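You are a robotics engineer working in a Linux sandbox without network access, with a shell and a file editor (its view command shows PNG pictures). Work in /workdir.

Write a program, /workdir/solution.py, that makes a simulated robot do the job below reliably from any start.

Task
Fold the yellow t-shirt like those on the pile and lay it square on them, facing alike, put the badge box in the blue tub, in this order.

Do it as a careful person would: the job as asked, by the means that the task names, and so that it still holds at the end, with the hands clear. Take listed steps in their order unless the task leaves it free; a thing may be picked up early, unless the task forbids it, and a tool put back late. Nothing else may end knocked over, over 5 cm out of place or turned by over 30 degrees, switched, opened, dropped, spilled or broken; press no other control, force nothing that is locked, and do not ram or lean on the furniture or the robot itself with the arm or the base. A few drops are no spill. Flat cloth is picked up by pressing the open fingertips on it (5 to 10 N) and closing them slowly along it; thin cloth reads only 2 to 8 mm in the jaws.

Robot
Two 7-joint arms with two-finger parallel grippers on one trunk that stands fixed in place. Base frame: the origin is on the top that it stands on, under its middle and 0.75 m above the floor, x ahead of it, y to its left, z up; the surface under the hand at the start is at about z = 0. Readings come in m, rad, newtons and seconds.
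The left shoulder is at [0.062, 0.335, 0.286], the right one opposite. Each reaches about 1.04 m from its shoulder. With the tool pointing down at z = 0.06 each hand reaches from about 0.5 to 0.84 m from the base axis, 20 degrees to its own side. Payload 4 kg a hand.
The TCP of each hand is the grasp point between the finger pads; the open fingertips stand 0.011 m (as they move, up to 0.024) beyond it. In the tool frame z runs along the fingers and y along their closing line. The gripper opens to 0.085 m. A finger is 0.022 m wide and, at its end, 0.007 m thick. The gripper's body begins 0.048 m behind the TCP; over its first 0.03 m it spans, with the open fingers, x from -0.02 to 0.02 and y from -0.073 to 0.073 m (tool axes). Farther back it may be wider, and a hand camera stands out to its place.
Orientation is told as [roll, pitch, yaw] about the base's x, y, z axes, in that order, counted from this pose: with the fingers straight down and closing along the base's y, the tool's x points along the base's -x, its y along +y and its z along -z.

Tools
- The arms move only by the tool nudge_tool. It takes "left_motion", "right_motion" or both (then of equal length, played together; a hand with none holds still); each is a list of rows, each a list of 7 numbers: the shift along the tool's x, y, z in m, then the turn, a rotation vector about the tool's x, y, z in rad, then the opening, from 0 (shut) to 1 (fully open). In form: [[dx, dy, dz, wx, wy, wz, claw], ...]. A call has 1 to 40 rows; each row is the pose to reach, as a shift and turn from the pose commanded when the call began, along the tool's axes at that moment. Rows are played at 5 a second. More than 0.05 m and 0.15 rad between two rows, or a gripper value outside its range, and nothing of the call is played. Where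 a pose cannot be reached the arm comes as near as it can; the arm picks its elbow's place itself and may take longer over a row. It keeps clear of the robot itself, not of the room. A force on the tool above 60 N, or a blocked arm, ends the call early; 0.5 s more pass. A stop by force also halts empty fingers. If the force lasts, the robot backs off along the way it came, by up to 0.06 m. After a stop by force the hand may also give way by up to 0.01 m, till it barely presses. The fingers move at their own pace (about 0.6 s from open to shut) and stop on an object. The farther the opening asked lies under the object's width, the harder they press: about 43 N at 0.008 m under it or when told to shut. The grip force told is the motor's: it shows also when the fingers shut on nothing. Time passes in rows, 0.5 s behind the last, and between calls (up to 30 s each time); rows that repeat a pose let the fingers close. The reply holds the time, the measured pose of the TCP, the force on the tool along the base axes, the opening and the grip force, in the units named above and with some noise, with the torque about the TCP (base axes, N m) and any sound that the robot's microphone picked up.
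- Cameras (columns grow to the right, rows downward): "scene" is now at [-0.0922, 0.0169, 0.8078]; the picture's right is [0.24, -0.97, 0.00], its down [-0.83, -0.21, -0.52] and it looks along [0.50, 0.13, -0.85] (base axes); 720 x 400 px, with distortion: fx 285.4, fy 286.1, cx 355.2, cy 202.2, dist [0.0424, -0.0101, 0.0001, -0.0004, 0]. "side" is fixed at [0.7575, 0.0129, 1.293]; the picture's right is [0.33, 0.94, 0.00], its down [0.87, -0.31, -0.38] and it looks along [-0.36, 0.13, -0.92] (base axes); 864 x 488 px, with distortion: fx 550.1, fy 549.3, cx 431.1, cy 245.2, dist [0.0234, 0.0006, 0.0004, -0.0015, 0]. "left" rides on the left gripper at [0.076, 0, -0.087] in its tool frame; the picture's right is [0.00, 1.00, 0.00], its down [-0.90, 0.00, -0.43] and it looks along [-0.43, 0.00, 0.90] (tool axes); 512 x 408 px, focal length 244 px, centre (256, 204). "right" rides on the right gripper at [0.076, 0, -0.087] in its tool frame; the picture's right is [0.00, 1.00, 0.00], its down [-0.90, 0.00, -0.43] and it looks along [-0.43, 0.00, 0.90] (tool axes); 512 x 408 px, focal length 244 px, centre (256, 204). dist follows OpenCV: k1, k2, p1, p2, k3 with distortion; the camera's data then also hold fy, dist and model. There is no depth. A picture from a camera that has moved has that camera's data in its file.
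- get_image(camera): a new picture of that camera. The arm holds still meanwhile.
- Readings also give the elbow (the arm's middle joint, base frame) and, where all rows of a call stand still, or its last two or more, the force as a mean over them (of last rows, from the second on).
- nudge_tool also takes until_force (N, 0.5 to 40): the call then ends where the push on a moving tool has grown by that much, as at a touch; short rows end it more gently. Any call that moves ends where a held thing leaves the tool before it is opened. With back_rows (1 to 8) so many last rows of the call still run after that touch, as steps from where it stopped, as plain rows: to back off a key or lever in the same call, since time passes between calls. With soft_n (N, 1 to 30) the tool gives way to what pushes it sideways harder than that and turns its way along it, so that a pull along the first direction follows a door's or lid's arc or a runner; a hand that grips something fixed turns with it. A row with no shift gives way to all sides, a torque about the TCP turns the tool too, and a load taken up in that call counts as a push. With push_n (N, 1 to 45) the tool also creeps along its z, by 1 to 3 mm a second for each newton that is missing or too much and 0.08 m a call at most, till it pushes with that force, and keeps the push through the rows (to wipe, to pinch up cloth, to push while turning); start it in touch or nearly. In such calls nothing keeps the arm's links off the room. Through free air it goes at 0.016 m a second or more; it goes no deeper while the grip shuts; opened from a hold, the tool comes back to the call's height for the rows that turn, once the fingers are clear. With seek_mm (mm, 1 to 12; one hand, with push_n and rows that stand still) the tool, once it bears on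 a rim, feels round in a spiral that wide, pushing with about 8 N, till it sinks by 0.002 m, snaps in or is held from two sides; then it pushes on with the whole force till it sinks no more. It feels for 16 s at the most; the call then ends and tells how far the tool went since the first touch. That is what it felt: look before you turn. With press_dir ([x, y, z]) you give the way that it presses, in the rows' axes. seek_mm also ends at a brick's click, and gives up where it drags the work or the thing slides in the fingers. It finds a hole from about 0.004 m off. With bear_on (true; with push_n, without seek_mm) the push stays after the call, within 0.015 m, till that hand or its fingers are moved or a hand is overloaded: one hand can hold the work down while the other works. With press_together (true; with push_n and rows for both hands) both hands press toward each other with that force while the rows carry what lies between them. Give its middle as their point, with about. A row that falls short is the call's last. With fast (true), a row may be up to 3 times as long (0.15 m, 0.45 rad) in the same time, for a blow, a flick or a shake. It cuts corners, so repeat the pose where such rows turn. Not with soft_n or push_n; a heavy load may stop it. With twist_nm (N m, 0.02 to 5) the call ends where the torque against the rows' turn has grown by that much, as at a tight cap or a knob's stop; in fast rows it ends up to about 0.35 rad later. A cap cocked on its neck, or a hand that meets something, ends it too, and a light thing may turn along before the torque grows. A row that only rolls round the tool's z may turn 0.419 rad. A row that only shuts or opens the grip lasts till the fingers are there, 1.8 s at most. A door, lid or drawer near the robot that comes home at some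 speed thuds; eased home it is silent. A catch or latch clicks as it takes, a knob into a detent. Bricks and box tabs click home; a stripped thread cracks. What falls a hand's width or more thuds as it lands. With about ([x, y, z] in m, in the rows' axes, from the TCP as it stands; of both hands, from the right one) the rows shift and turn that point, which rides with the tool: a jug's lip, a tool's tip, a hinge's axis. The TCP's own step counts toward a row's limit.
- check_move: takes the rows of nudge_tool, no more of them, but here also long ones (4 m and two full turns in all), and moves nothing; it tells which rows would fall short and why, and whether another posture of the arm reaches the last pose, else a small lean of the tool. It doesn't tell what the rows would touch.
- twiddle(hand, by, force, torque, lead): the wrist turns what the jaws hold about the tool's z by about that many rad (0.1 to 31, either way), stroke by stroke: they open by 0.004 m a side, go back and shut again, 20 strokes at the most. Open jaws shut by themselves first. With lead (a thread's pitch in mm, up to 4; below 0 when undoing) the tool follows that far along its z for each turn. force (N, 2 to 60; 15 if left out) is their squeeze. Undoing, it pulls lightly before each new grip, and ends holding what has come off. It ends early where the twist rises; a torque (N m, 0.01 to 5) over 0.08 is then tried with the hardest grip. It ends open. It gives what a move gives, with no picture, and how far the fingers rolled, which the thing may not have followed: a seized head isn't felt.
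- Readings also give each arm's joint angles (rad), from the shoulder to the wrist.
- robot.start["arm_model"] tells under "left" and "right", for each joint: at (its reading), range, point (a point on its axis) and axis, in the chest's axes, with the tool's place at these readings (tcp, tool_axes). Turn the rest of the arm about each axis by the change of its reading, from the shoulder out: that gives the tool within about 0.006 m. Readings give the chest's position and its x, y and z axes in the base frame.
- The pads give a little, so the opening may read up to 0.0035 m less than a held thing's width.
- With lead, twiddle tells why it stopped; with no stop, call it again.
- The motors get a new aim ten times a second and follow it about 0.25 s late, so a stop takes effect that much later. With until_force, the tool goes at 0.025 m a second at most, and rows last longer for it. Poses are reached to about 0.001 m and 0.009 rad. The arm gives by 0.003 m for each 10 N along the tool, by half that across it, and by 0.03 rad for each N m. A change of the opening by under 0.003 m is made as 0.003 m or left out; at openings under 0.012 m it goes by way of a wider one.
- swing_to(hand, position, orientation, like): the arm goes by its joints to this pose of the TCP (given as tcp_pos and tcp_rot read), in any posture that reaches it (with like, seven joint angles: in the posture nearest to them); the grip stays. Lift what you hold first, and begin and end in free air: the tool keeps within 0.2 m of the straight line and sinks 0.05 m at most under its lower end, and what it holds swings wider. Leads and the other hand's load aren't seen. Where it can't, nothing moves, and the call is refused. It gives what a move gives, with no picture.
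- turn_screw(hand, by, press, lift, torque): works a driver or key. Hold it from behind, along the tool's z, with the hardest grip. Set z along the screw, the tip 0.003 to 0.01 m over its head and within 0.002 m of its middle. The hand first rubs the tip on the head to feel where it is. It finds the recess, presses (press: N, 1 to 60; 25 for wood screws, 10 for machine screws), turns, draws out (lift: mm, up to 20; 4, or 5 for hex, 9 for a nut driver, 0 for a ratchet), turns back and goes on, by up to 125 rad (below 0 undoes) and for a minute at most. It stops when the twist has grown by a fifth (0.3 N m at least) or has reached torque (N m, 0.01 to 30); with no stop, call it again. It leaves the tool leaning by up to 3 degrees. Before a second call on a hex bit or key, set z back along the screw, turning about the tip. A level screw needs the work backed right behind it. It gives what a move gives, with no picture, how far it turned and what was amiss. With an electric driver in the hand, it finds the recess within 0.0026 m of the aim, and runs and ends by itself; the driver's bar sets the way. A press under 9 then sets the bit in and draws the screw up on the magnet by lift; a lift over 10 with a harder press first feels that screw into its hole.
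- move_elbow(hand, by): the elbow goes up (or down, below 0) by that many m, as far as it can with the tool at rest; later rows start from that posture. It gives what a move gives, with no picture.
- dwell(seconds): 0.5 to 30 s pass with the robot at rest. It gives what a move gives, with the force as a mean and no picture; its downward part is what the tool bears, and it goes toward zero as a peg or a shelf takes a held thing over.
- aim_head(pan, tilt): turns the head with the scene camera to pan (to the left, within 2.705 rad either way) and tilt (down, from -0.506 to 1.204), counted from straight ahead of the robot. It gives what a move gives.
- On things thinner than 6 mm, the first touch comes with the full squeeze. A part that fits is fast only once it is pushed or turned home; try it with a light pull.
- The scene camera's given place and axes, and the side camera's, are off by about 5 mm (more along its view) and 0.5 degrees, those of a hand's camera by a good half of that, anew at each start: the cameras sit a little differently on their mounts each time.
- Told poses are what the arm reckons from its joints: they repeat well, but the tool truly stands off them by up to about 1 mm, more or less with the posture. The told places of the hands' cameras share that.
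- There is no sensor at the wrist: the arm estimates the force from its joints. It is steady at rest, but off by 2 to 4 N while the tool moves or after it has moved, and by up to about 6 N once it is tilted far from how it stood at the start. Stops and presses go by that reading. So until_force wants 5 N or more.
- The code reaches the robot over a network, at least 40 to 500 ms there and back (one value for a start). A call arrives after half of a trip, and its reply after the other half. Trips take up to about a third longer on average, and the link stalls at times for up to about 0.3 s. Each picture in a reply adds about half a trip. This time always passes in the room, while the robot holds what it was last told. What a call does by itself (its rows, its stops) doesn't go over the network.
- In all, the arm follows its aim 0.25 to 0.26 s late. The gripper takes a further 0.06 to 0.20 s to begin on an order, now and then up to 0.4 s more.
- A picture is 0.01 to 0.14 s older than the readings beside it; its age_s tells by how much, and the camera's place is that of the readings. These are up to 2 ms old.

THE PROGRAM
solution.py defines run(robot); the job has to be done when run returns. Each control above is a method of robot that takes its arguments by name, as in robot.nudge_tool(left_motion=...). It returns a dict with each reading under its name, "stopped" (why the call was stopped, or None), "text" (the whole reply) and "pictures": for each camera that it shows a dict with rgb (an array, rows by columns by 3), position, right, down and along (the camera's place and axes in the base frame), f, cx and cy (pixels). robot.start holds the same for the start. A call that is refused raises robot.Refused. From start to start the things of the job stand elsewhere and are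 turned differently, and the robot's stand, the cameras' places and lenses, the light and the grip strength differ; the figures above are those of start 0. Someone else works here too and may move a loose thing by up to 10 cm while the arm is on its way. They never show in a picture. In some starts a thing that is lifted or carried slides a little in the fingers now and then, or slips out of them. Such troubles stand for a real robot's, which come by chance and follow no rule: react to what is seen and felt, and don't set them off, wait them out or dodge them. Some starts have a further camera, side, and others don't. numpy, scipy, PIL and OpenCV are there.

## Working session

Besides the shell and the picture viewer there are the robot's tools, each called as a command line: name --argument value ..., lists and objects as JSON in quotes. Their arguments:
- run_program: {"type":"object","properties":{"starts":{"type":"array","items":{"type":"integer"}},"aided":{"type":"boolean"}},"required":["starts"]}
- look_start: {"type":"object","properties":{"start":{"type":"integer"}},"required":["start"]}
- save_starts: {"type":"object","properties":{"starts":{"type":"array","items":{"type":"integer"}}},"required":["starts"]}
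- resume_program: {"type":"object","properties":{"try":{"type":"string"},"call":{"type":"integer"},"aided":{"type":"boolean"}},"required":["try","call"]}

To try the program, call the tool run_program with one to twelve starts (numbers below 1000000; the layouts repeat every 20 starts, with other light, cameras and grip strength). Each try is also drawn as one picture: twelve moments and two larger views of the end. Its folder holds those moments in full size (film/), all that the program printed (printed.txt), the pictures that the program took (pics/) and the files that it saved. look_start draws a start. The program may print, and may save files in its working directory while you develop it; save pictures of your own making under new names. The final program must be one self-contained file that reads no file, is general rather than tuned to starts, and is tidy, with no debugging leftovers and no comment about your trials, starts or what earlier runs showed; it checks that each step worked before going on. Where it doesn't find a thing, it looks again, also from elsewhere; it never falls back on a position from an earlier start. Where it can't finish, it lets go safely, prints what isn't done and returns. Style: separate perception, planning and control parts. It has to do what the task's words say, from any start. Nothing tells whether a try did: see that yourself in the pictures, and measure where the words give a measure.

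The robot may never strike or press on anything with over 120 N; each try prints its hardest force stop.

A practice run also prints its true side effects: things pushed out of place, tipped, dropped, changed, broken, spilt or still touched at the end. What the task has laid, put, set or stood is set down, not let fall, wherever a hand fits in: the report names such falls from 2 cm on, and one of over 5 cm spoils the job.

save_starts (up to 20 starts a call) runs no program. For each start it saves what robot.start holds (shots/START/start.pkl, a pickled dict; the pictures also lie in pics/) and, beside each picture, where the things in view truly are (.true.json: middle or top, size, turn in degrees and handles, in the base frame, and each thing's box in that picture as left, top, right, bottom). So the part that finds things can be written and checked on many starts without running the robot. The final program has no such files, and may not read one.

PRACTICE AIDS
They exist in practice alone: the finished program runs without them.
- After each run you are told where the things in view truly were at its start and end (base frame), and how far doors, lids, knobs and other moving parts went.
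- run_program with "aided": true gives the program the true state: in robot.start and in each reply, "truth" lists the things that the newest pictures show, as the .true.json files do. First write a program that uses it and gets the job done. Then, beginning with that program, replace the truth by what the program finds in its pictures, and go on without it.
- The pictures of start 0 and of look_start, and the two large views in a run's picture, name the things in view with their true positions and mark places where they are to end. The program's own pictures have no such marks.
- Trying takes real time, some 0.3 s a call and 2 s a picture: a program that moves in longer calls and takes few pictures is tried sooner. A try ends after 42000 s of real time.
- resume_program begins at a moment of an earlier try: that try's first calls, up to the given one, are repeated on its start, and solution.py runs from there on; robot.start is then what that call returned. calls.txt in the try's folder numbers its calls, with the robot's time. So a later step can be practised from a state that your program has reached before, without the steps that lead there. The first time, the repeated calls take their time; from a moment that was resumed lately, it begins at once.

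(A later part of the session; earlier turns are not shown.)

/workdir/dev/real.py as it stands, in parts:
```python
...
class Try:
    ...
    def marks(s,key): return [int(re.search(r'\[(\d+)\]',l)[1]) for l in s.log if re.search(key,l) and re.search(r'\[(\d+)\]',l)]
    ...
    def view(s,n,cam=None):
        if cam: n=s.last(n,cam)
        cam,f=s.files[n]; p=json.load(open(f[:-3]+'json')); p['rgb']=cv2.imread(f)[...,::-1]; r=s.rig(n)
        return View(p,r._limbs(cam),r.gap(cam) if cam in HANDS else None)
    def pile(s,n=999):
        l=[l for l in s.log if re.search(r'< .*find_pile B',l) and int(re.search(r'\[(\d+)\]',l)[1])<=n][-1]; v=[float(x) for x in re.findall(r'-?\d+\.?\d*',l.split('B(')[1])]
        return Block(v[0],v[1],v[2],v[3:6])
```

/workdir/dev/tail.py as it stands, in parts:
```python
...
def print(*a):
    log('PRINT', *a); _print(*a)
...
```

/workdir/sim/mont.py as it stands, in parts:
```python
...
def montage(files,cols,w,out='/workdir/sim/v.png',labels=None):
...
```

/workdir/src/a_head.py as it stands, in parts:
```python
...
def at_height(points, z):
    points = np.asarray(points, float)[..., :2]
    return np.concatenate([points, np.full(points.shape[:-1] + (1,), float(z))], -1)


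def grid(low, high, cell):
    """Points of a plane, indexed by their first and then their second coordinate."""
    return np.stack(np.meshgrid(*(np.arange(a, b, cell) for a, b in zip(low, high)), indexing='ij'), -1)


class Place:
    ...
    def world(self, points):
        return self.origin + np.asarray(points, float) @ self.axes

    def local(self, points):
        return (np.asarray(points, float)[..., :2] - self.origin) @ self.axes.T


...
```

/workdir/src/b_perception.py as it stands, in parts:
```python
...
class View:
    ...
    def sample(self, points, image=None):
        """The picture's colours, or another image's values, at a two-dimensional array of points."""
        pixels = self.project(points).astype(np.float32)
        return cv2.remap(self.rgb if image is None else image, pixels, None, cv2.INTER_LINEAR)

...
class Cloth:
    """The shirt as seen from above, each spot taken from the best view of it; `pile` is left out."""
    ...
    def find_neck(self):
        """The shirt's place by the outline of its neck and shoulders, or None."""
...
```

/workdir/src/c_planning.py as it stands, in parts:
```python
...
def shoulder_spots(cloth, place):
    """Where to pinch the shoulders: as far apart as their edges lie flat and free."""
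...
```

```bash
cd /workdir; cat > dev/flap.py <<'E'
import sys; sys.path.insert(0,'dev')
from real import *
HALF=[(0,.02),(.04,.016),(.077,0),(.092,.013),(.212,.063),(.374,.17),(.29,.305),(.242,.29),(.234,.45),(.228,.68)]
OUT=np.array(HALF+[(-u,v) for u,v in HALF[:0:-1]])
ims=[]
for s in (0,1,4,7):
    t=Try('008',s); n=t.marks('< .* lay_doubled')[0]+5
    vs=[t.view(n,c) for c in ('left','right','scene')]
    c=Cloth(vs,t.pile(n)); pl=c.find_neck()
    G=grid((-.42,-.03),(.42,.55),.001); im=vs[1].sample(at_height(pl.world(G),.004)); im=np.clip(im*1.4,0,255).astype(np.uint8).transpose(1,0,2)[...,::-1].copy()
    px=lambda p:np.rint((np.array(p)-(-.42,-.03))*1000).astype(np.int32)
    cv2.polylines(im,[px(OUT)],True,(255,255,0))
    for p in shoulder_spots(c,pl):
        q=pl.local(p); print(s,q); cv2.rectangle(im,px(q-(.011,.026)),px(q+(.011,.026)),(0,0,255))
    ims.append(im)
mont.montage(ims,2,840)
E
python dev/flap.py
```

```text
0 [0.215 0.101]
0 [-0.215  0.112]
1 [0.215 0.109]
1 [-0.215  0.107]
4 [0.215 0.109]
4 [-0.215  0.112]
7 [0.215 0.102]
7 [-0.16   0.082]
```

View /workdir/sim/v.png

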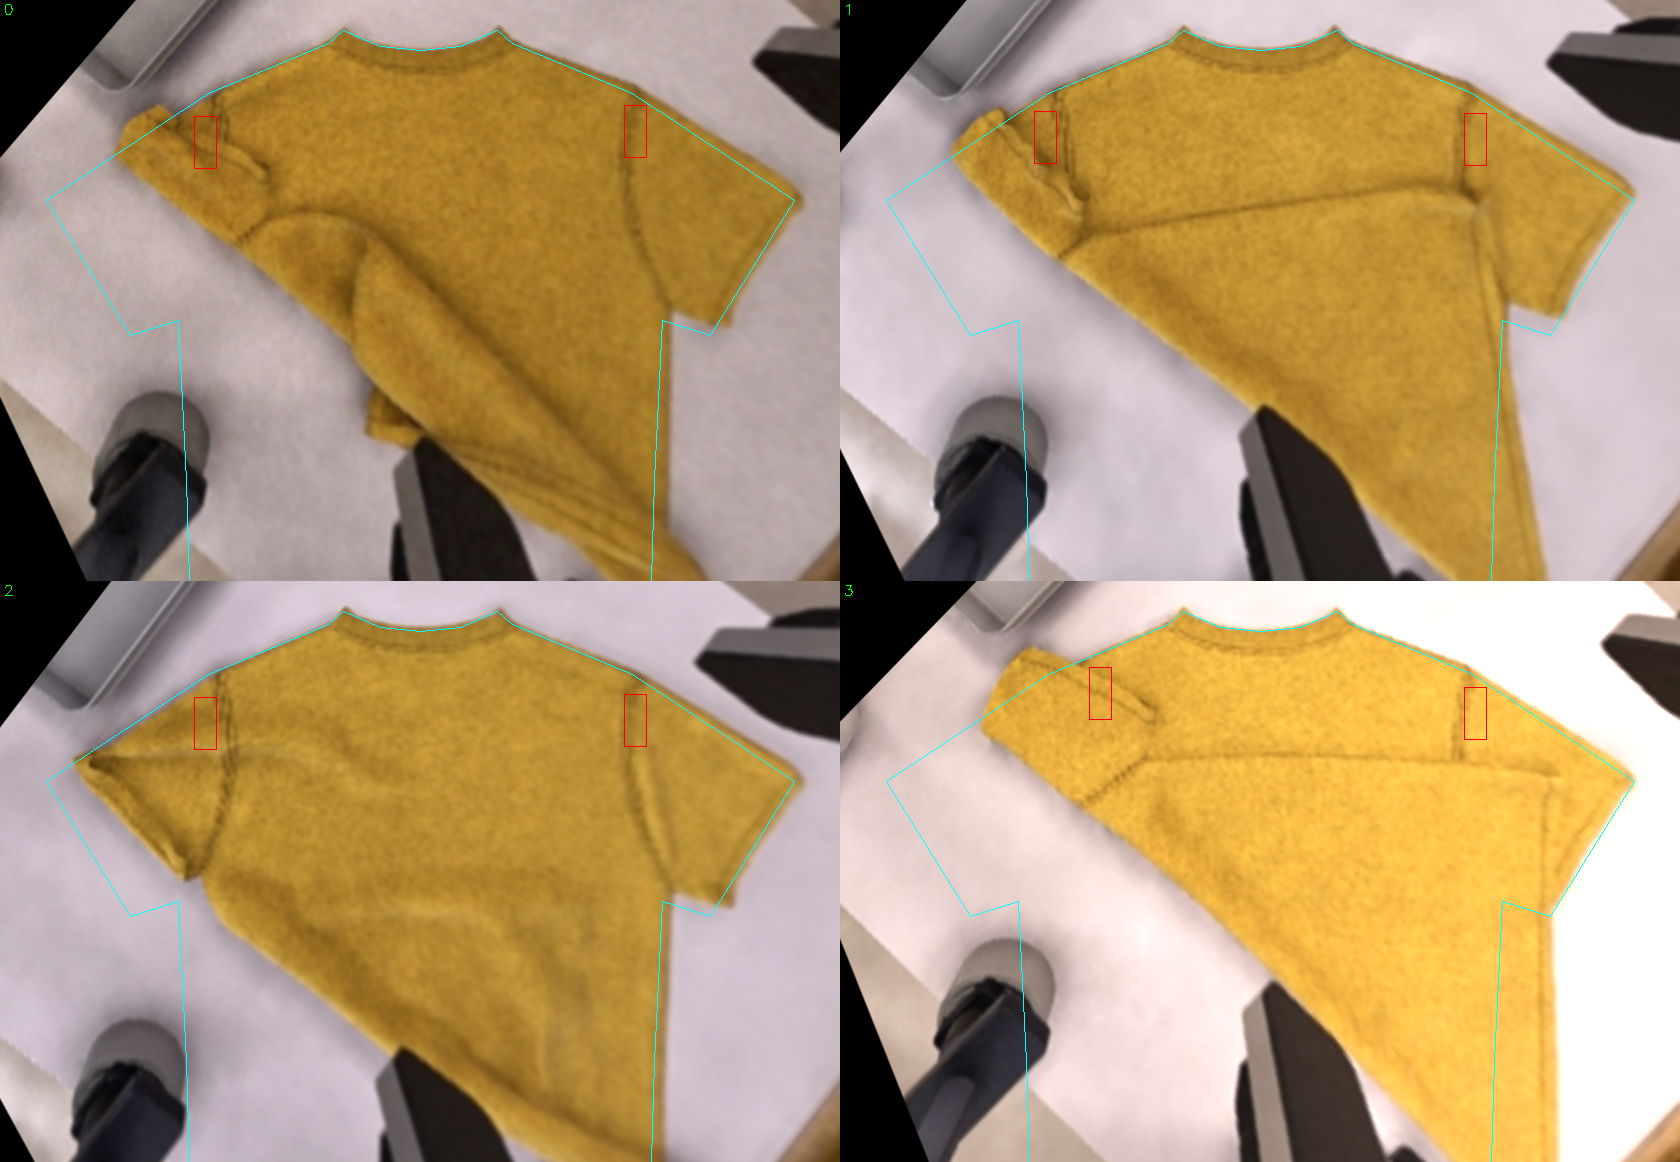

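```bash
cd /workdir; nproc; cat sim/devtest.py sim/lab2.py sim/z2.py; sed -n 1,200p sim/world.py
```

```text
2
"""run /workdir/solution.py (dev build) in the stand-in"""
import os,sys,shutil,runpy
os.environ['OMP_NUM_THREADS']=os.environ['OPENBLAS_NUM_THREADS']='1'
from world import *
cv2.setNumThreads(1)
n=int(sys.argv[1]); out=f'/workdir/sim/o/000_start{n}'; shutil.rmtree(out,ignore_errors=True); os.makedirs(out); os.chdir(out)
R=Robot(n,out=out,**{'lb':.016,'comp':.03,**eval('dict('+','.join(sys.argv[2:])+')')})
g={'__name__':'sol'}; exec(compile(open('/workdir/solution.py').read(),'solution.py','exec'),g)
_ft=g['Folder'].take_tip
def _take_tip(self,holder):
    R.rehang(holder); R.idle(.4); return _ft(self,holder)
g['Folder'].take_tip=_take_tip
g['run'](R); print({k:(np.round(T.c-T.c0,3).tolist()) for k,T in R.th.items()},'sim',round(R.t),'awake',round(R.awake))
import go as G
from go import *
def setup(n=0,quiet=True,**par):
    R=Robot(n,verbose=not quiet,**par); G.R=R; R.fresh=True; R.th['basket'].c[1]=-.375
    for k in('tray','box'): R.th[k].c[:2]=.66,.57
    rig=Rig(R); desk=Desk(rig); f=Folder(rig,desk); T=R.th['pile']; b=R.th['basket']
    desk.pile=Block(T.c[0],T.c[1],np.degrees(T.yaw)-90,(.363,.287,.045)); desk.basket=Block(b.c[0],b.c[1],0,BASKET)
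    C.POS[:,1]-=.27; C.POS[:,2]+=.0
    for h in HANDS: rig.swing(h,upright(h,(.42,.3*SIDE[h],.3),0.,OPEN))
    rig.aim_head((0.55,0.085,0.07)); return R,rig,desk,f
def flat(R,xc,y0,up,rev=False):
    C.POS[:,0]=xc+(-1 if up!=rev else 1)*C.UV[:,0]; C.POS[:,1]=y0+(.675-C.UV[:,1] if rev else C.UV[:,1]); C.POS[:,2]=.001; C.DV[:]=0; R.quiet=0
def txt(im,t): im=im[...,::-1].copy(); cv2.putText(im,t,(4,16),0,.55,(0,255,0),2); return im
def top(R,c=(.42,.15),span=.95,t=''): return txt(RD.render(RD.lookat(np.array([c[0]-.001,c[1],3.]),(*c,0),480*3/span,(480,400)),(480,400),R.parts(False)[:-14]),t)
def look(R,o,c,span=.6,t='',arms=False):
    o=np.array(c)+np.array(o,float); return txt(RD.render(RD.lookat(o,c,480*np.linalg.norm(o-c)/span,(480,400)),(480,400),R.parts(arms)),t)
def flatness():
    best=None
    for m in(1,-1):
        U=C.UV*[m,1]; k=abs(C.UV[:,0])<.2; A=U[k]-U[k].mean(0); B=C.POS[k,:2]-C.POS[k,:2].mean(0); a=np.arctan2((A[:,0]*B[:,1]-A[:,1]*B[:,0]).sum(),(A*B).sum()); e=np.linalg.norm(A@Rz(a)[:2,:2].T-B,axis=1)
        if best is None or e.mean()<best[0]: best=(e.mean(),e.max(),np.degrees(a))
    return f'e{best[0]*1000:.0f}/{best[1]*1000:.0f} a{wrap(best[2],180):.0f}'
def par(fn,args,cols,w=330):
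    for k in range(2):
        if os.fork()==0:
            out=[]
            for a in args[k::2]:
                try: out.append(fn(*a))
                except BaseException: print(a,traceback.format_exc()[-500:]); out.append([np.zeros((400,480,3),np.uint8)])
            pickle.dump(out,open(f'/tmp/par{k}.pkl','wb')); sys.stdout.flush(); os._exit(0)
    os.wait(); os.wait(); Q=[pickle.load(open(f'/tmp/par{k}.pkl','rb')) for k in range(2)]
    ims=[im for i in range(len(args)) for im in Q[i%2][i//2]]; mont.montage(ims,cols,w,labels=['']*len(ims))
G.QUIET[0]=True
def resume(name,**par):
    R,rig,desk,f=setup(); R.load(name+'.pkl'); C.params(**{**R.par,**par}); rig.now=pickle.load(open(name+'.st','rb')); rig.state=R.start; return R,rig,desk,f
def slide(R,desk,y):
    d=y-R.th['pile'].c[1]
    for k in('pile','board'): R.th[k].c[1]+=d
    desk.pile.origin[1]=y; R.by=R.th['board'].c[1]
def final(R):
    T=R.th['pile']; L=T.local(C.POS[:,:3]); a=np.c_[-L[:,1],L[:,0]]; n=T.local(R.point(0,.03))
    return f'x{a[:,0].min()*1e3+181:.0f},{a[:,0].max()*1e3-181:.0f} y{a[:,1].min()*1e3+143:.0f},{a[:,1].max()*1e3-143:.0f} n{n[0]*1e3:.0f} h{C.POS[:,2].max()*1e3-45:.0f}'
def doubled(R,o=(.49,-.06),ang=49,up=False,hem_top=True,x0=.215):
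    P=Place(*o,ang).world(C.UV*[-1 if up else 1,1]); d=x0-P[:,0]; r=.006
    a=np.clip(d/r,0,np.pi); x=np.where(d>0,x0-r*np.sin(a)+np.maximum(d-np.pi*r,0),P[:,0]); z=r*(1-np.cos(a))
    C.POS[:,0]=x; C.POS[:,1]=P[:,1]; C.POS[:,2]=.002+(z if hem_top else 2*r-z); C.DV[:]=0; R.quiet=0; R.idle(1.)
def learn(R,rig,desk):
    rig.hop({'left':viewpoint('left',desk.pile.origin,.4,90.)}); desk.ink=read_print(rig.look('left'),desk.pile); desk.homes['pile']=desk.pile.origin.copy()
from lab2 import *
def one(n,hem_top,o=(.49,-.06),ang=47,up=False,lb=.017):
    R,rig,desk,f=setup(n,lb=lb,comp=.03); learn(R,rig,desk); doubled(R,o=o,ang=ang,hem_top=hem_top,up=up)
    ims=[top(R,t=f'{n} start')]
    Folder.lay_doubled=lambda *a:1/0
    try:
        for k in range(4):
            done=f.next_step(); ims.append(top(R,t=f'{n} {hem_top} {f.tried[-1]} '+(final(R) if done else '')))
            if done: break
    except Exception as e: print(n,repr(e))
    print([w for w in R.warnings][:12], R.t, R.awake)
    return (ims+[np.zeros((400,480,3),np.uint8)]*4)[:4]
if __name__=='__main__':
    par(one,[(0,1),(1,0),(2,1,(.51,-.08),45),(3,0,(.47,-.06),50)],4,420)
"""local stand-in for the robot and its room"""
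import numpy as np,pickle,json,cv2,os,copy,time
from scipy.spatial.transform import Rotation as Rot
import cloth as C,render as RD
from kin import Arm
R0=np.diag([-1.,1,-1]); HS=('left','right'); DT=.02
def tipz(w): return float(np.interp(w,[.013,.029,.042,.059,.072,.085],[.024,.0236,.022,.019,.0157,.011]))
def Rz(a): c,s=np.cos(a),np.sin(a); return np.array([[c,-s,0],[s,c,0],[0,0,1]])
def segdist(a,b,c,d):
    u,v,m=b-a,d-c,a-c; uu,vv,x,y,z=u@u+1e-9,v@v+1e-9,u@v,u@m,v@m
    s=np.clip((x*z-y*vv)/(uu*vv-x*x+1e-12),0,1); t=np.clip((x*s+z)/vv,0,1); s=np.clip((x*t-y)/uu,0,1)
    return np.linalg.norm(m+u*s-v*t)
class Thing:
    def __init__(s,t,mat):
        s.c=np.array(t.get('centre',t.get('top')),float); sz=t['size']; s.s=np.array([sz[0],sz[1],sz[2] if len(sz)>2 else .035])/2; s.yaw=np.radians(t['yaw']); s.mat=mat
        if 'top' in t: s.c[2]=.0175
        s.c0=s.c.copy(); s.yaw0=s.yaw
    def local(s,p): return (p-s.c)@Rz(s.yaw)
    def walls(s):
        R=Rz(s.yaw); a,b,c=s.s
        return [(s.c+R@np.array(o),R,np.array(z)) for o,z in(((a,0,0),(.002,b,c)),((-a,0,0),(.002,b,c)),((0,b,0),(a,.002,c)),((0,-b,0),(a,.002,c)),((0,0,.002-c),(a,b,.002)))]
class Hand:
    def __init__(s,start,h):
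        s.arm=Arm(start,h); s.q=s.arm.q0.copy(); s.w=s.aim_w=.085; s.reset(); s.F=np.zeros(3); s.att=np.zeros(0,int); s.loc=np.zeros((0,3)); s.side=np.zeros(0); s.stop_w=0; s.thing=None; s.shut=False
    def reset(s):
        s.p,s.R,P,_=s.arm.fk(s.q); s.J=P[[1,3,5]]; s.cmd=(s.p.copy(),s.R.copy()); s.hist=[s.pack(s.p,s.R,s.J)]*20
    def pack(s,p,R,J): return np.vstack([p,R,J])
    def caps(s):
        t=tipz(s.w); y=s.w/2+.0035; L=[]
        for g in(1,-1): L+=[(x,g*y,t-.004,x,g*y,t-.04,.004) for x in(.007,-.007)]+[(0,g*(y+.012),t-.045,0,g*(.03+s.w*.35),-.075,.012)]
        L+=[(0,0,-.088,0,0,-.15,.038),(.065,-.035,-.112,.065,.035,-.112,.016),(0,0,-.16,0,0,-.31,.043)]; L=np.array(L)
        A=np.vstack([s.p+L[:,:3]@s.R.T,s.J[1],s.J[0],s.J[0]*[1,1,0]]); B=np.vstack([s.p+L[:,3:6]@s.R.T,s.J[2],s.J[1],s.J[0]])
        return A,B,np.r_[L[:,6],.045,.048,.048]
class Robot:
    class Refused(Exception): pass
    def __init__(s,n,out=None,verbose=True,layers=9,**par):
        s.rng=np.random.default_rng(n); s.n=n; s.out=out; s.verbose=verbose; s.layers=layers; s.par=par; C.params(**par); s.calls=0; s.warned=set(); s.film=[]; s.warnings=[]
        s.base=pickle.load(open(f'/workdir/shots/{n%20}/start.pkl','rb')); tr={}
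        for cam in('scene','left','right','side'):
            for t in json.load(open(f'/workdir/shots/{n%20}/pics/000_{cam}.true.json'))['things']:
                tr[t['name']+('2' if t['name'].startswith('folded') and t['centre'][2]<.025 else '')]=t
        pl=tr.get('folded yellow t-shirt') or tr.get('folded yellow t-shirt2') or dict(centre=[.376,.732,.035],size=[.286,.372,.02],yaw=92); tr['folded yellow t-shirt']=pl
        tr.setdefault('shirt board',dict(centre=[*pl['centre'][:2],.003],size=[.32,.39,.006],yaw=91)); tr.setdefault('helper tray',dict(centre=[*tr['badge box']['centre'][:2],.005],size=[.105,.085,.009],yaw=tr['badge box']['yaw']))
        s.th={k:Thing(tr[nm],m) for k,nm,m in(('basket','shirt basket',5),('board','shirt board',6),('pile','folded yellow t-shirt',12),('box','badge box',7),('tub','fair tub',8),('tray','helper tray',9))}
        p=s.th['pile']; p.c[2]=.0255; p.s[:]=.139,.178,.0195; p.c[0]+=.005; p.c0=p.c.copy()
        s.h={h:Hand(s.base,h) for h in HS}; s.t=0; s.head=list(s.base['head pan, tilt']); s.quiet=0; s.awake=0; s.prev=None
        s.err={c:(s.rng.normal(0,k*.003,3),Rot.from_rotvec(s.rng.normal(0,k*.005,3)).as_matrix()) for c,k in(('scene',1),('left',.55),('right',.55))}
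        s.heap(); s.start=s.reply(); s.start['arm_model']=s.base['arm_model']; s.start['pictures']={c:s.picture(c) for c in('scene','left','right')}
    def heap(s):
        f=f'/workdir/sim/heaps/{s.n%40}.npy'; b=s.th['basket']
        if not os.path.exists(f):
            r=np.random.default_rng(s.n%40); k=r.integers(C.N); C.POS[:,:2]=(C.UV-C.UV[k])@Rz(r.random()*6.3)[:2,:2]; C.POS[:,2]=.8+r.random(C.N)*.003; C.DV[:]=0
            C.BC[0,:3]=[0,0,-.02]; C.BX[0,0]=1; C.BY[0,1]=1; C.BS[0,:3]=[2,2,.02]; C.CNT[:5]=0,0,0,1,1; C.AI[:3]=k; C.AW[0]=[1,0,0,1]; C.AT[0]=C.POS[k]; C.AV[0]=0; C.frames(400); C.AV[0,2]=-.25*C.H
            for i in range(900):
                if C.AT[0,2]<.1: C.CNT[4]=0
                C.frames(1); d=np.hypot(C.POS[:,0],C.POS[:,1]); C.POS[:,:2]*=np.where(d>.095,1-np.minimum(d-.095,.001)/np.maximum(d,.01),1)[:,None]
            os.makedirs('/workdir/sim/heaps',exist_ok=True); np.save(f,C.POS)
        C.POS[:]=np.load(f); C.POS[:,:2]+=b.c[:2]; C.POS[:,2]+=.003; C.DV[:]=0; C.HELD[:]=0; C.CNT[4]=0
    def warn(s,key,*a):
        if (s.calls,key) not in s.warned:
            s.warned.add((s.calls,key)); m=f'!! [{s.calls}] t={s.t:.1f} {key} '+' '.join(map(str,a)); s.warnings.append(m)
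            if s.verbose: print(m)
    def support(s,p):
        z=0
        for k in('board','pile'):
            t=s.th[k]
            if (abs(t.local(p)[:2])<t.s[:2]-(.004 if k=='board' else 0)).all(): z=max(z,t.c[2]+t.s[2])
        return z
    def grip(s,H,w0):
        t=tipz(H.w)
        if H.w>w0+1e-6 and H.w>H.stop_w+.003:
            H.att=H.att[:0]; H.loc=H.loc[:0]; H.side=H.side[:0]; H.stop_w=0; H.shut=False
            if H.thing:
                T=s.th[H.thing[0]]; floor=T.s[2]+(.004 if H.thing[0]=='box' else 0)
                if T.c[2]-floor>.012: s.warn('drop',H.thing[0],round(T.c[2]-floor,3))
                T.c[2]=floor; H.thing=None
        if H.w>=w0 or H.shut: return
        for k in('box','basket','tray'):
            T=s.th[k]; l=T.local(H.p); y=abs(H.R[:,1]@Rz(T.yaw)); ax=int(y[:2].argmax()); low=l[2]-t
            if k=='box': hit=(abs(l[:2])<T.s[:2]).all() and low<T.s[2]-.003 and H.w<2*T.s[ax]; wd=2*T.s[ax]-.003
            else: hit=abs(abs(l[ax])-T.s[ax])<.03 and abs(l[1-ax])<T.s[1-ax] and low<T.s[2]-.003 and H.w<.008 and H.R[2,2]<-.8; wd=.004
            if hit:
                T.c+=Rz(T.yaw)[:,ax]*(l[ax] if k=='box' else l[ax]-np.sign(l[ax])*T.s[ax]); H.thing=(k,(T.c-H.p)@H.R,Rz(T.yaw)[:,0]@H.R); H.stop_w=wd; H.shut=True; return
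        if np.abs(C.POS[:,:3]-H.p).max(1).min()>.08: return
        L=(C.samples()-H.p)@H.R; new=[]
        if H.w<.011:
            k=np.where((abs(L[:,0])<.012)&(L[:,2]<t+.001)&(L[:,2]>t-.037)&(abs(L[:,1])<.009))[0]; H.shut=True
            if len(k) or len(H.att): H.stop_w=float(np.clip(.002+len(k)*.00005,.002,.009))
            new=[(i,0) for i in k]; L[:,1]*=.4
        else:
            for g in(1,-1):
                tip=H.p+H.R@np.array([0,g*(H.w/2+.0035),t]); z=min((tip+H.R[:,0]*x)[2] for x in(.011,-.011))
                if z-s.support(tip)<.005 and not (H.side==g).any():
                    new+=[(i,g) for i in np.where((abs(L[:,0])<.012)&(L[:,2]>t-.008)&(L[:,2]<t+.012)&(abs(L[:,1]*g-H.w/2-.0035)<.005))[0]]
            if new and s.layers<9:
                new.sort(key=lambda e:L[e[0],2]); seeds=[]; keep=[]
                for i,g in new:
                    mine=[j for j,f in seeds if f==g]
                    if any(np.linalg.norm(C.SUV[i]-C.SUV[j])<.03 for j in mine): keep.append((i,g))
                    elif len(mine)<s.layers: seeds.append((i,g)); keep.append((i,g))
                new=keep
        for i,g in new:
            if len(H.att)<60 and (not len(H.att) or np.linalg.norm(C.SUV[H.att]-C.SUV[i],axis=1).min()>.013):
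                H.att=np.r_[H.att,i]; H.side=np.r_[H.side,g]; H.loc=np.vstack([H.loc,L[i]-[0,g*H.w/2,t]])
    def tick(s):
        s.t+=DT; caps=[]
        for h,H in s.h.items():
            M=np.mean(H.hist[-20:-5],0); U,_,Vt=np.linalg.svd(M[1:4]); H.R=U@Vt; H.p=M[0].copy(); H.J=M[4:]; w0=H.w
            H.w=float(np.clip(max(H.aim_w,H.stop_w),H.w-.0025,H.w+.0025)); H.F=np.zeros(3)
            if H.p[2]>.08: H.wall=0
            if H.p[2]<.11:
                tips=[H.p+H.R@np.array([x,g*(H.w/2+.0035),tipz(H.w)]) for x in(.011,-.011) for g in(1,-1)]
                B=s.th['board']
                for p in tips:
                    l=B.local(p); d=B.s[:2]-abs(l[:2])
                    if p[2]<.005 and 0<d.min()<.004: ax=int(d.argmin()); sh=-Rz(B.yaw)[:,ax]*np.sign(l[ax])*d.min(); B.c+=sh; s.th['pile'].c+=sh
                K=s.th['basket']
                for p in tips:
                    l=K.local(p); d=l[0]-K.s[0]; side=getattr(H,'wall',0)
                    if p[2]<.06 and abs(l[1])<K.s[1] and abs(d)<.07:
                        if not side: H.wall=side=np.sign(d)
                        if d*side<0:
                            sh=np.array([0,d,0]); inside=(abs(K.local(C.POS[:,:3]))[:,:2]<K.s[:2]).all(1).mean()>.8; K.c+=sh
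                            if inside: C.POS[:,1]+=d
                d=max(s.support(p)-p[2] for p in tips)
                if H.thing: T=s.th[H.thing[0]]; d=max(d,T.s[2]+(.004 if H.thing[0]=='box' else 0)-(H.p+H.R@H.thing[1])[2])
                if d>0: H.p[2]+=d; H.F[2]=d*3300
                if d>.01: s.warn('press',h,round(d*3300))
            s.grip(H,w0); caps.append(H.caps())
            if H.thing: T=s.th[H.thing[0]]; T.c=H.p+H.R@H.thing[1]; x=H.R@H.thing[2]; T.yaw=np.arctan2(x[1],x[0])
        Y,X=s.th['tray'],s.th['box']; l=Y.local(X.c)
        if X.c[2]<.022 and (abs(l[:2])<(.02,.022)).all(): Y.c+=Rz(Y.yaw)@np.r_[l[:2]-np.clip(l[:2],(-.012,-.014),(.012,.014)),0]
        caps.append((np.array([[0,0,0.]]),np.array([[-.14,0,.8]]),np.array([.025])))
        bk=s.th['basket']; Q=bk.c+np.array([[1,1,0],[1,-1,0],[-1,-1,0],[-1,1,0]])*bk.s@Rz(bk.yaw).T
        for z in(-.018,.002,.022): caps.append((Q+[0,0,z],np.roll(Q,1,0)+[0,0,z],np.full(4,.008)))
        A,B,R=(np.concatenate(x) for x in zip(*caps)); s.cap=(A,B,R)
        if s.prev is None: s.prev=(A,B)
        held=sum(len(H.att) for H in s.h.values()); moving=max(abs(A-s.prev[0]).max(),abs(B-s.prev[1]).max())>1e-5
        if moving and round(s.t/DT)%10==0 and not s.ghost: s.check(A,B,R)
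        near=any(np.abs(C.POS[:,:3]-H.p).max(1).min()<.075 for H in s.h.values()) or (moving and s.th['board'].c[1]!=getattr(s,'by',0) and C.POS[:,1].max()>s.th['board'].c[1]-.2); s.by=s.th['board'].c[1]
        if held or near: s.quiet=0
        if s.quiet<25:
            n=len(R); K=5*C.SUB; C.CA[:n,:3]=s.prev[0]; C.CB[:n,:3]=s.prev[1]; C.CAV[:n,:3]=(A-s.prev[0])/K; C.CBV[:n,:3]=(B-s.prev[1])/K; C.CR[:n]=R+.001; C.CMU[:n]=.5; C.CNT[2]=n; C.CSKIP[:]=0
            for j,H in enumerate(s.h.values()):
                if len(H.att): C.CSKIP[[12*j+i for i in(0,1,3,4)]]=1
            bx=[((.3475,.24,-.02),0,(.3975,.68,.02)),((.3475,1.43,-.02),0,(.6,.5,.02))]+[(T.c,T.yaw,T.s) for k,T in s.th.items() if k not in('basket','tray')]
            for k,(c,a,z) in enumerate(bx): C.BV[k,:3]=(c-C.BC[k,:3])/K if k in(2,3) and abs(c-C.BC[k,:3]).max()<.01 else 0; C.BC[k,:3]=c; C.BX[k,:2]=np.cos(a),np.sin(a); C.BY[k,:2]=-np.sin(a),np.cos(a); C.BS[k,:3]=z
            C.CNT[3]=len(bx); C.HELD[:]=0; n=0
            for H in s.h.values():
                m=len(H.att)
                if m:
                    tg=H.p+(H.loc+np.c_[0*H.side,H.side*H.w/2,0*H.side+tipz(H.w)])@H.R.T; old=getattr(H,'tg',np.zeros((0,3))); cur=C.samples(H.att); cur[:len(old)]=old[:m]; H.tg=tg
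                    W=C.SW[H.att]; C.AI[n*3:(n+m)*3]=C.SI[H.att].ravel(); C.AW[n:n+m]=np.c_[W,1/(W*W).sum(1)]; C.AT[n:n+m,:3]=cur; C.AV[n:n+m,:3]=(tg-cur)/K; C.HELD[C.SI[H.att][W>0]]=1; H.sl=slice(n,n+m); n+=m
                    if not H.shut:
                        k=np.abs(C.POS[:,:3]-H.p+[0,0,.02]).max(1)<H.w/2; C.DV[k&(C.HELD==0),2]+=2e-5
                else: H.tg=np.zeros((0,3))
            C.CNT[4]=n; C.AF[:n]=0; x0=C.POS.copy(); C.frames(5); s.awake+=DT
            for H in s.h.values():
                if len(H.att): H.F=H.F-C.AF[H.sl,:3].sum(0)/K*C.MASS/C.HH
            s.quiet=s.quiet+1 if np.percentile(np.abs(C.POS-x0).max(1),98)/DT<.03 else 0
            for k in('box','tub'):
                T=s.th[k]
                if round(s.t/DT)%10==0 and (abs(T.local(C.POS[:,:3]))<T.s+.003).all(1).any(): s.warn('cloth touches',k)
        s.prev=(A,B)
    def check(s,A,B,R):
        for i in(0,3,2,5,6,7,8,9,10):
            for j in(12,15,14,17,18,19,20,21,22,23,24):
                d=segdist(A[i],B[i],A[j],B[j])-R[i]-R[j]
                if d<.02: s.warn('self',i,j,round(d,3))
        for o in(0,12):
            for i in(0,3,6,7,8,9):
                for j in(11+12-o,24,11+o):
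                    if segdist(A[o+i],B[o+i],A[j],B[j])-R[o+i]-R[j]<.02: s.warn('self',o+i,j)
            for i in(2,5,6,7,8,9):
                for p in(A[o+i],B[o+i],(A[o+i]+B[o+i])/2):
                    if p[2]-R[o+i]<s.support(p)+.003: s.warn('link low',o+i,p.round(3))
            H=s.h[HS[o//12]]
            for i in range(9):
                for k in('box','tub','basket'):
                    T=s.th[k]
                    for p in(A[o+i],B[o+i]):
                        l=abs(T.local(p))-T.s-R[o+i]
                        if (l<0).all() and not(H.thing and H.thing[0]==k) and (k=='box' or l[:2].max()>-2*R[o+i]): s.warn('hand touches',k,o+i)
    def idle(s,T):
        for _ in range(int(round(T/DT))):
            for H in s.h.values(): H.hist=H.hist[-19:]+[H.hist[-1]]
            s.tick()
    def reply(s,stopped=None):
        r={'stopped':stopped,'text':stopped or '','t':round(s.t,1),'pictures':{},'chest position':s.base['chest position'],'chest axes':s.base['chest axes'],'head pan, tilt':list(s.head)}
        for h,H in s.h.items():
            r.update({h+'_tcp_pos':H.p.round(4).tolist(),h+'_tcp_rot':Rot.from_matrix(H.R@R0).as_euler('xyz').round(3).tolist(),h+'_force':(H.F+s.rng.normal(0,.6,3)).round(1).tolist(),h+'_width':round(H.w,4),h+'_grip_force':30. if H.shut else 0.,h+'_joint angles':H.q.round(3).tolist(),h+'_elbow':H.J[1].tolist(),h+'_grip_force':40. if H.aim_w<=H.stop_w else 0.})
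        return r
    def nudge_tool(s,left_motion=None,right_motion=None,fast=False,until_force=None,push_n=None):
        s.calls+=1; rows={h:np.array(m,float) for h,m in zip(HS,(left_motion,right_motion)) if m is not None}; n=len(next(iter(rows.values())))
        for h,M in rows.items():
            Q=np.vstack([np.zeros(7),M]); r=Rot.from_rotvec(Q[:,3:6]); d=(r[:-1].inv()*r[1:]).as_rotvec(); k=3 if fast else 1
            if len(M)!=n or n>40 or np.linalg.norm(np.diff(Q[:,:3],axis=0),axis=1).max()>.05*k or np.linalg.norm(d,axis=1).max()>.15*k or M[:,6].min()<0 or M[:,6].max()>1: raise s.Refused(f'bad rows {h}')
        s.idle(.14); base={h:s.h[h].cmd for h in rows}; stopped=None; short=False; F0={h:s.h[h].F.copy() for h in rows}; creep={h:0 for h in rows}
        for i in range(n):
            goal={}; T=10
```

```bash
cd /workdir; sed -n '/pick_up$/,$p' runs/008_start2/log.txt | grep -v STATE | cut -c1-170 | head -150
```

```text
> [31] pick_up
   [32] nudge_tool 8 {'fast': True} t=65.6 dt=6.1 real=22 03:10 
        l [0.503 0.302 0.35 ] F[ 0.7  3.9 -4.3] w=0.0849 g=0.0 q[-0.6  0.6  0.1  2.  -1.4  1.7 -0.5]
        r [ 0.448 -0.431  0.353] F[0.  1.  0.4] w=0.0851 g=0.1 q[-0.6  0.3 -0.5  1.4  0.1  1.5 -0.1]
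   [33] get_image  {'camera': 'right'} t=65.6 dt=0.0 real=3 03:10 
   [34] nudge_tool 7  t=70.1 dt=4.5 real=349 03:15 
        r [ 0.4   -0.362  0.109] F[-0.2  0.5 -0.4] w=0.0069 g=32.4 q[-0.4  0.4 -0.5  2.1  0.3  0.7 -0.3]
< [34] t=70.1 pick_up right
> [34] take_corners
   [35] nudge_tool 20 {'fast': True} t=74.9 dt=4.8 real=656 03:26 
        r [ 0.585 -0.099  0.855] F[-1.3  0.3 -2.9] w=0.0064 g=31.6 q[-0.3  0.3 -0.7  0.6 -0.4  1.1  0.4]
> [35] take_tip
> [35] find_tip
   [36] get_image  {'camera': 'scene'} t=74.9 dt=0.0 real=57 03:27 
   [37] get_image  {'camera': 'left'} t=74.9 dt=0.0 real=78 03:29 
< [37] t=74.9 hanging_tip [ 0.58  -0.104  0.277]
   [38] get_image  {'camera': 'scene'} t=74.9 dt=0.0 real=76 03:30 
   [39] get_image  {'camera': 'left'} t=74.9 dt=0.0 real=80 03:31 
< [39] t=74.9 hanging_tip [ 0.573 -0.104  0.277]
< [39] t=74.9 find_tip [ 0.577 -0.104  0.277]
   [40] nudge_tool 9 {'fast': True} t=84.2 dt=9.3 real=1093 03:49 
        l [ 0.572 -0.102  0.278] F[ 1.1  4.6 -5. ] w=0.0028 g=7.9 q[ 0.2  0.8 -0.3  2.  -2.3  1.2 -0.1]
< [40] t=84.2 take_tip None
> [40] hand_over
   [41] nudge_tool 20 {'fast': True} t=89.1 dt=4.9 real=596 03:59 
        l [0.579 0.097 0.966] F[ 1.   5.3 -7. ] w=0.0028 g=8.1 q[ 0.1  0.2  0.1  0.6 -1.1  0.9  0.7]
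        r [ 0.591 -0.052  0.436] F[-0.6  0.2 -1.7] w=0.0053 g=27.6 q[-0.6  0.6 -0.9  1.9 -1.8  0.8 -0.6]
   [42] nudge_tool 8 {'fast': True} t=93.1 dt=4.0 real=312 04:05 
        r [ 0.519 -0.097  0.261] F[-0.3 -0.7 -1.5] w=0.0851 g=0.0 q[-0.5  0.9 -0.4  2.2 -1.8  1.2  0. ]
< [42] t=93.1 hand_over None
> [42] take_tip
> [42] find_tip
   [43] get_image  {'camera': 'scene'} t=93.1 dt=0.0 real=25 04:05 
   [44] nudge_tool 1 {'fast': True} t=94.6 dt=1.5 real=93 04:07 
        r [ 0.518 -0.097  0.187] F[-0.2  0.4 -0.6] w=0.0851 g=0.0 q[-0.4  1.1 -0.4  2.2 -1.8  1.3  0.2]
   [45] get_image  {'camera': 'scene'} t=94.6 dt=0.0 real=31 04:07 
   [46] get_image  {'camera': 'right'} t=94.6 dt=0.0 real=43 04:08 
< [46] t=94.6 hanging_tip [0.632 0.075 0.251]
   [47] get_image  {'camera': 'scene'} t=94.6 dt=0.0 real=41 04:09 
   [48] get_image  {'camera': 'right'} t=94.6 dt=0.0 real=40 04:09 
< [48] t=94.6 hanging_tip [0.651 0.066 0.242]
< [48] t=94.6 find_tip [0.642 0.07  0.246]
   [49] nudge_tool 6 {'fast': True} t=100.2 dt=5.6 real=312 04:14 
        r [0.641 0.066 0.247] F[ 0.1  1.1 -1.3] w=0.0016 g=40.5 q[-0.1  1.  -0.5  1.8 -2.1  1.  -0.1]
< [49] t=100.2 take_tip None
   [50] nudge_tool 16 {'fast': True} t=105.3 dt=5.1 real=193 04:18 
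        l [0.683 0.513 0.569] F[ 0.1  1.6 -2.1] w=0.0028 g=8.3 q[-0.   0.5  0.6  0.6 -0.4  1.4 -1.1]
        r [ 0.688 -0.212  0.568] F[-0.4  0.4 -2.5] w=0.0007 g=40.2 q[ 0.3  0.5  0.4  0.6 -0.2  1.5 -1.7]
< [50] t=105.3 take_corners TROUBLE the shirt is not in the fingers
< [50] t=105.3 lay_doubled TROUBLE the shirt is not in the fingers
PRINT Trying again: the shirt is not in the fingers.
PUT DOWN
   [51] get_image  {'camera': 'scene'} t=105.3 dt=0.0 real=12 04:18 
   [52] get_image  {'camera': 'side'} t=105.3 dt=0.0 real=15 04:18 
   [53] nudge_tool 3  t=108.0 dt=2.7 real=64 04:19 
        r [ 0.688 -0.211  0.57 ] F[ 0.6 -0.7 -1.4] w=0.0361 g=0.0 q[ 0.3  0.5  0.4  0.6 -0.2  1.5 -1.7]
   [54] nudge_tool 7 {'fast': True} t=110.4 dt=2.4 real=90 04:21 
        r [ 0.42  -0.45   0.374] F[0.4 1.1 0.3] w=0.0851 g=0.1 q[-1.1  0.3 -1.1  1.4  0.3  1.6 -0.3]
   [55] nudge_tool 16 {'fast': True} t=114.7 dt=4.3 real=157 04:23 
        l [ 0.448 -0.021  0.074] F[ 0.8  1.1 -0.4] w=0.0028 g=7.7 q[ 0.8  0.8  0.1  1.5 -0.1  0.8  0. ]
   [56] nudge_tool 5  t=116.9 dt=2.2 real=93 04:25 
        l [ 0.448 -0.02   0.185] F[ 1.6 -0.2 -0.7] w=0.0375 g=0.0 q[ 0.8  0.6  0.1  1.4 -0.   1.1  0. ]
        r [ 0.42  -0.45   0.374] F[ 0.8  0.1 -0.3] w=0.0851 g=0.1 q[-1.1  0.3 -1.1  1.4  0.3  1.6 -0.3]
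> [56] t=116.9 next_step
   [57] nudge_tool 9 {'fast': True} t=120.4 dt=3.5 real=51 04:26 
        l [0.429 0.339 0.443] F[ 1.2  1.4 -0.1] w=0.0851 g=0.2 q[ 0.5  0.1  0.7  1.3 -0.1  1.7 -1.4]
        r [ 0.431 -0.102  0.445] F[-0.2  0.   0.2] w=0.0851 g=0.1 q[ 0.6  0.3  0.1  1.  -0.   1.8 -2.1]
   [58] get_image  {'camera': 'left'} t=120.4 dt=0.0 real=3 04:26 
   [59] get_image  {'camera': 'right'} t=120.4 dt=0.0 real=3 04:26 
   [60] get_image  {'camera': 'scene'} t=120.4 dt=0.0 real=4 04:26 
  find_print 0.7544 None area 0.096
  find_neck 0.0055 None area 0.096
> [60] lay_doubled
> [60] pick_up
   [61] nudge_tool 9 {'fast': True} t=127.2 dt=6.8 real=19 04:26 
        l [0.502 0.302 0.35 ] F[-0.9  2.6 -5.5] w=0.0851 g=0.0 q[ 1.7 -1.2  1.8  2.  -0.7  0.8 -1. ]
        r [0.495 0.042 0.355] F[0.4 1.2 0.6] w=0.0851 g=0.2 q[ 0.6  0.7 -0.4  0.7  0.2  1.7 -0.1]
   [62] get_image  {'camera': 'right'} t=127.2 dt=0.0 real=3 04:26 
   [63] nudge_tool 6 {'fast': True} t=131.5 dt=4.3 real=30 04:27 
        r [0.484 0.045 0.11 ] F[ 0.9  0.1 -0.2] w=0.0 g=32.6 q[ 0.5  0.8 -0.3  1.3  0.3  1.  -0.2]
   [64] nudge_tool 4 {'fast': True} t=137.9 dt=6.4 real=195 04:30 
        r [0.485 0.046 0.08 ] F[-1.2  0.8 -0.9] w=0.0039 g=12.5 q[ 0.5  0.9 -0.3  1.3  0.3  1.  -0.2]
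< [64] t=137.9 pick_up right
> [64] take_corners
   [65] nudge_tool 18 {'fast': True} t=142.4 dt=4.5 real=149 04:32 
        r [ 0.585 -0.099  0.855] F[ 0.1 -1.1 -4.2] w=0.0039 g=12.3 q[-0.2  0.2 -0.5  0.6 -0.5  1.1  0.5]
> [65] take_tip
> [65] find_tip
   [66] get_image  {'camera': 'scene'} t=142.4 dt=0.0 real=11 04:33 
   [67] nudge_tool 4 {'fast': True} t=144.8 dt=2.4 real=42 04:33 
        l [0.515 0.096 0.199] F[ 2.4  4.1 -1.7] w=0.0851 g=0.2 q[ 2.1 -1.9  1.7  2.3 -0.7 -0.1 -0.6]
   [68] get_image  {'camera': 'scene'} t=144.8 dt=0.0 real=6 04:33 
   [69] get_image  {'camera': 'left'} t=144.8 dt=0.0 real=10 04:34 
< [69] t=144.8 hanging_tip [ 0.606 -0.124  0.207]
   [70] get_image  {'camera': 'scene'} t=144.8 dt=0.0 real=9 04:34 
   [71] get_image  {'camera': 'left'} t=144.8 dt=0.0 real=10 04:34 
< [71] t=144.8 hanging_tip [ 0.609 -0.117  0.205]
< [71] t=144.8 find_tip [ 0.607 -0.12   0.206]
   [72] nudge_tool 6 {'fast': True} t=149.8 dt=5.0 real=55 04:35 
        l [ 0.602 -0.117  0.207] F[-0.3  6.7 -6.4] w=0.0021 g=41.2 q[ 2.8 -2.   1.4  1.9 -0.5 -0.4 -0.6]
< [72] t=149.8 take_tip None
> [72] hand_over
   [73] nudge_tool 21 {'fast': True} t=154.8 dt=5.0 real=168 04:38 
        l [0.578 0.097 0.967] F[ 0.9  3.7 -6.3] w=0.0021 g=40.4 q[ 2.5 -0.4  1.5  0.6  0.2  0.8  0.3]
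        r [ 0.591 -0.066  0.365] F[-1.1 -1.5 -2.3] w=0.0032 g=9.9 q[-0.5  0.7 -0.7  2.  -1.8  1.  -0.4]
   [74] nudge_tool 7 {'fast': True} t=158.5 dt=3.7 real=111 04:39 
        r [ 0.518 -0.097  0.261] F[ 0.1 -0.1 -2.2] w=0.0851 g=0.1 q[-0.5  0.9 -0.4  2.2 -1.8  1.2  0. ]
< [74] t=158.5 hand_over None
> [74] take_tip
> [74] find_tip
   [75] get_image  {'camera': 'scene'} t=158.5 dt=0.0 real=9 04:40 
   [76] get_image  {'camera': 'right'} t=158.5 dt=0.0 real=13 04:40 
< [76] t=158.5 hanging_tip [0.584 0.195 0.22 ]
   [77] get_image  {'camera': 'scene'} t=158.5 dt=0.0 real=14 04:40 
   [78] get_image  {'camera': 'right'} t=158.5 dt=0.0 real=14 04:40 
< [78] t=158.5 hanging_tip [0.599 0.164 0.218]
   [79] get_image  {'camera': 'scene'} t=158.5 dt=0.0 real=15 04:41 
   [80] get_image  {'camera': 'right'} t=158.5 dt=0.0 real=14 04:41 
< [80] t=158.5 hanging_tip [0.662 0.174 0.221]
   [81] get_image  {'camera': 'scene'} t=158.5 dt=0.0 real=15 04:41 
   [82] get_image  {'camera': 'right'} t=158.5 dt=0.0 real=13 04:41 
< [82] t=158.5 hanging_tip [0.613 0.182 0.22 ]
   [83] get_image  {'camera': 'scene'} t=158.5 dt=0.0 real=14 04:41 
   [84] get_image  {'camera': 'right'} t=158.5 dt=0.0 real=13 04:42 
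< [84] t=158.5 hanging_tip [0.617 0.182 0.22 ]
< [84] t=158.5 find_tip [0.615 0.182 0.22 ]
   [85] nudge_tool 7 {'fast': True} t=171.1 dt=12.6 real=221 04:45 
        r [0.614 0.177 0.22 ] F[ 0.  -0.1 -0.4] w=0.0023 g=16.3 q[ 0.1  1.1 -0.6  1.7 -2.4  1.   0.1]
< [85] t=171.1 take_tip None
   [86] nudge_tool 16 {'fast': True} t=176.7 dt=5.6 real=194 04:49 
        l [0.683 0.53  0.57 ] F[ 0.4 -0.8 -0.9] w=0.0016 g=40.7 q[ 2.5 -0.5  2.2  0.6  0.6  1.4 -1.4]
        r [ 0.688 -0.228  0.568] F[-0.8  1.3 -1.7] w=0.0023 g=16.0 q[-0.2  0.6 -1.2  0.6 -2.3 -1.6  1.1]
< [86] t=176.7 take_corners None
   [87] nudge_tool 15 {'fast': True} t=181.6 dt=4.9 real=198 04:52 
        l [0.218 0.54  0.038] F[2.  1.6 1. ] w=0.0016 g=40.6 q[ 1.7 -0.6  2.6  2.4  0.8  0.5 -1.4]
        r [ 0.221 -0.22   0.038] F[ 0.7  0.2 -0.3] w=0.0023 g=17.4 q[-0.   0.8 -0.9  2.3 -2.4 -0.8  0.1]
   stance [ 0.215  0.155  0.015 90.   ] 0.759
   [88] nudge_tool 5  t=184.6 dt=3.0 real=70 04:53 
        l [0.218 0.539 0.147] F[ 1.5  2.1 -1.5] w=0.0368 g=0.1 q[ 1.4 -0.3  2.2  2.2  0.4  0.8 -1. ]
        r [ 0.221 -0.22   0.148] F[ 2.6  0.2 -0.2] w=0.0375 g=0.1 q[-0.3  0.6 -1.2  2.2 -2.7 -1.1  0.3]
< [88] t=184.6 lay_doubled None
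   [89] get_image  {'camera': 'side'} t=184.6 dt=0.0 real=3 04:53 
> [89] t=184.6 next_step
   [90] nudge_tool 6 {'fast': True} t=187.4 dt=2.8 real=9 04:53 
        l [0.43  0.338 0.443] F[ 1.9  2.4 -1. ] w=0.0851 g=0.0 q[ 2.2 -0.3  1.9  1.3  0.3  1.8 -1.8]
        r [ 0.431 -0.102  0.444] F[-0.4 -0.8 -3.7] w=0.0851 g=0.1 q[-0.   0.5 -1.2  1.  -2.6 -1.9  0.6]
   [91] swing_to   t=194.0 dt=6.6 real=26 04:54 
        l [0.43  0.34  0.444] F[ 0.7  1.6 -0.5] w=0.0851 g=0.1 q[-0.   0.1  0.   1.3 -0.   1.7  0. ]
   [92] nudge_tool 6 {'fast': True} t=196.2 dt=2.2 real=8 04:54 
        l [0.43  0.34  0.444] F[ 2.9  0.4 -0.7] w=0.0851 g=0.1 q[ 0.8  0.2  1.1  1.3 -0.2  1.8 -1.3]
```

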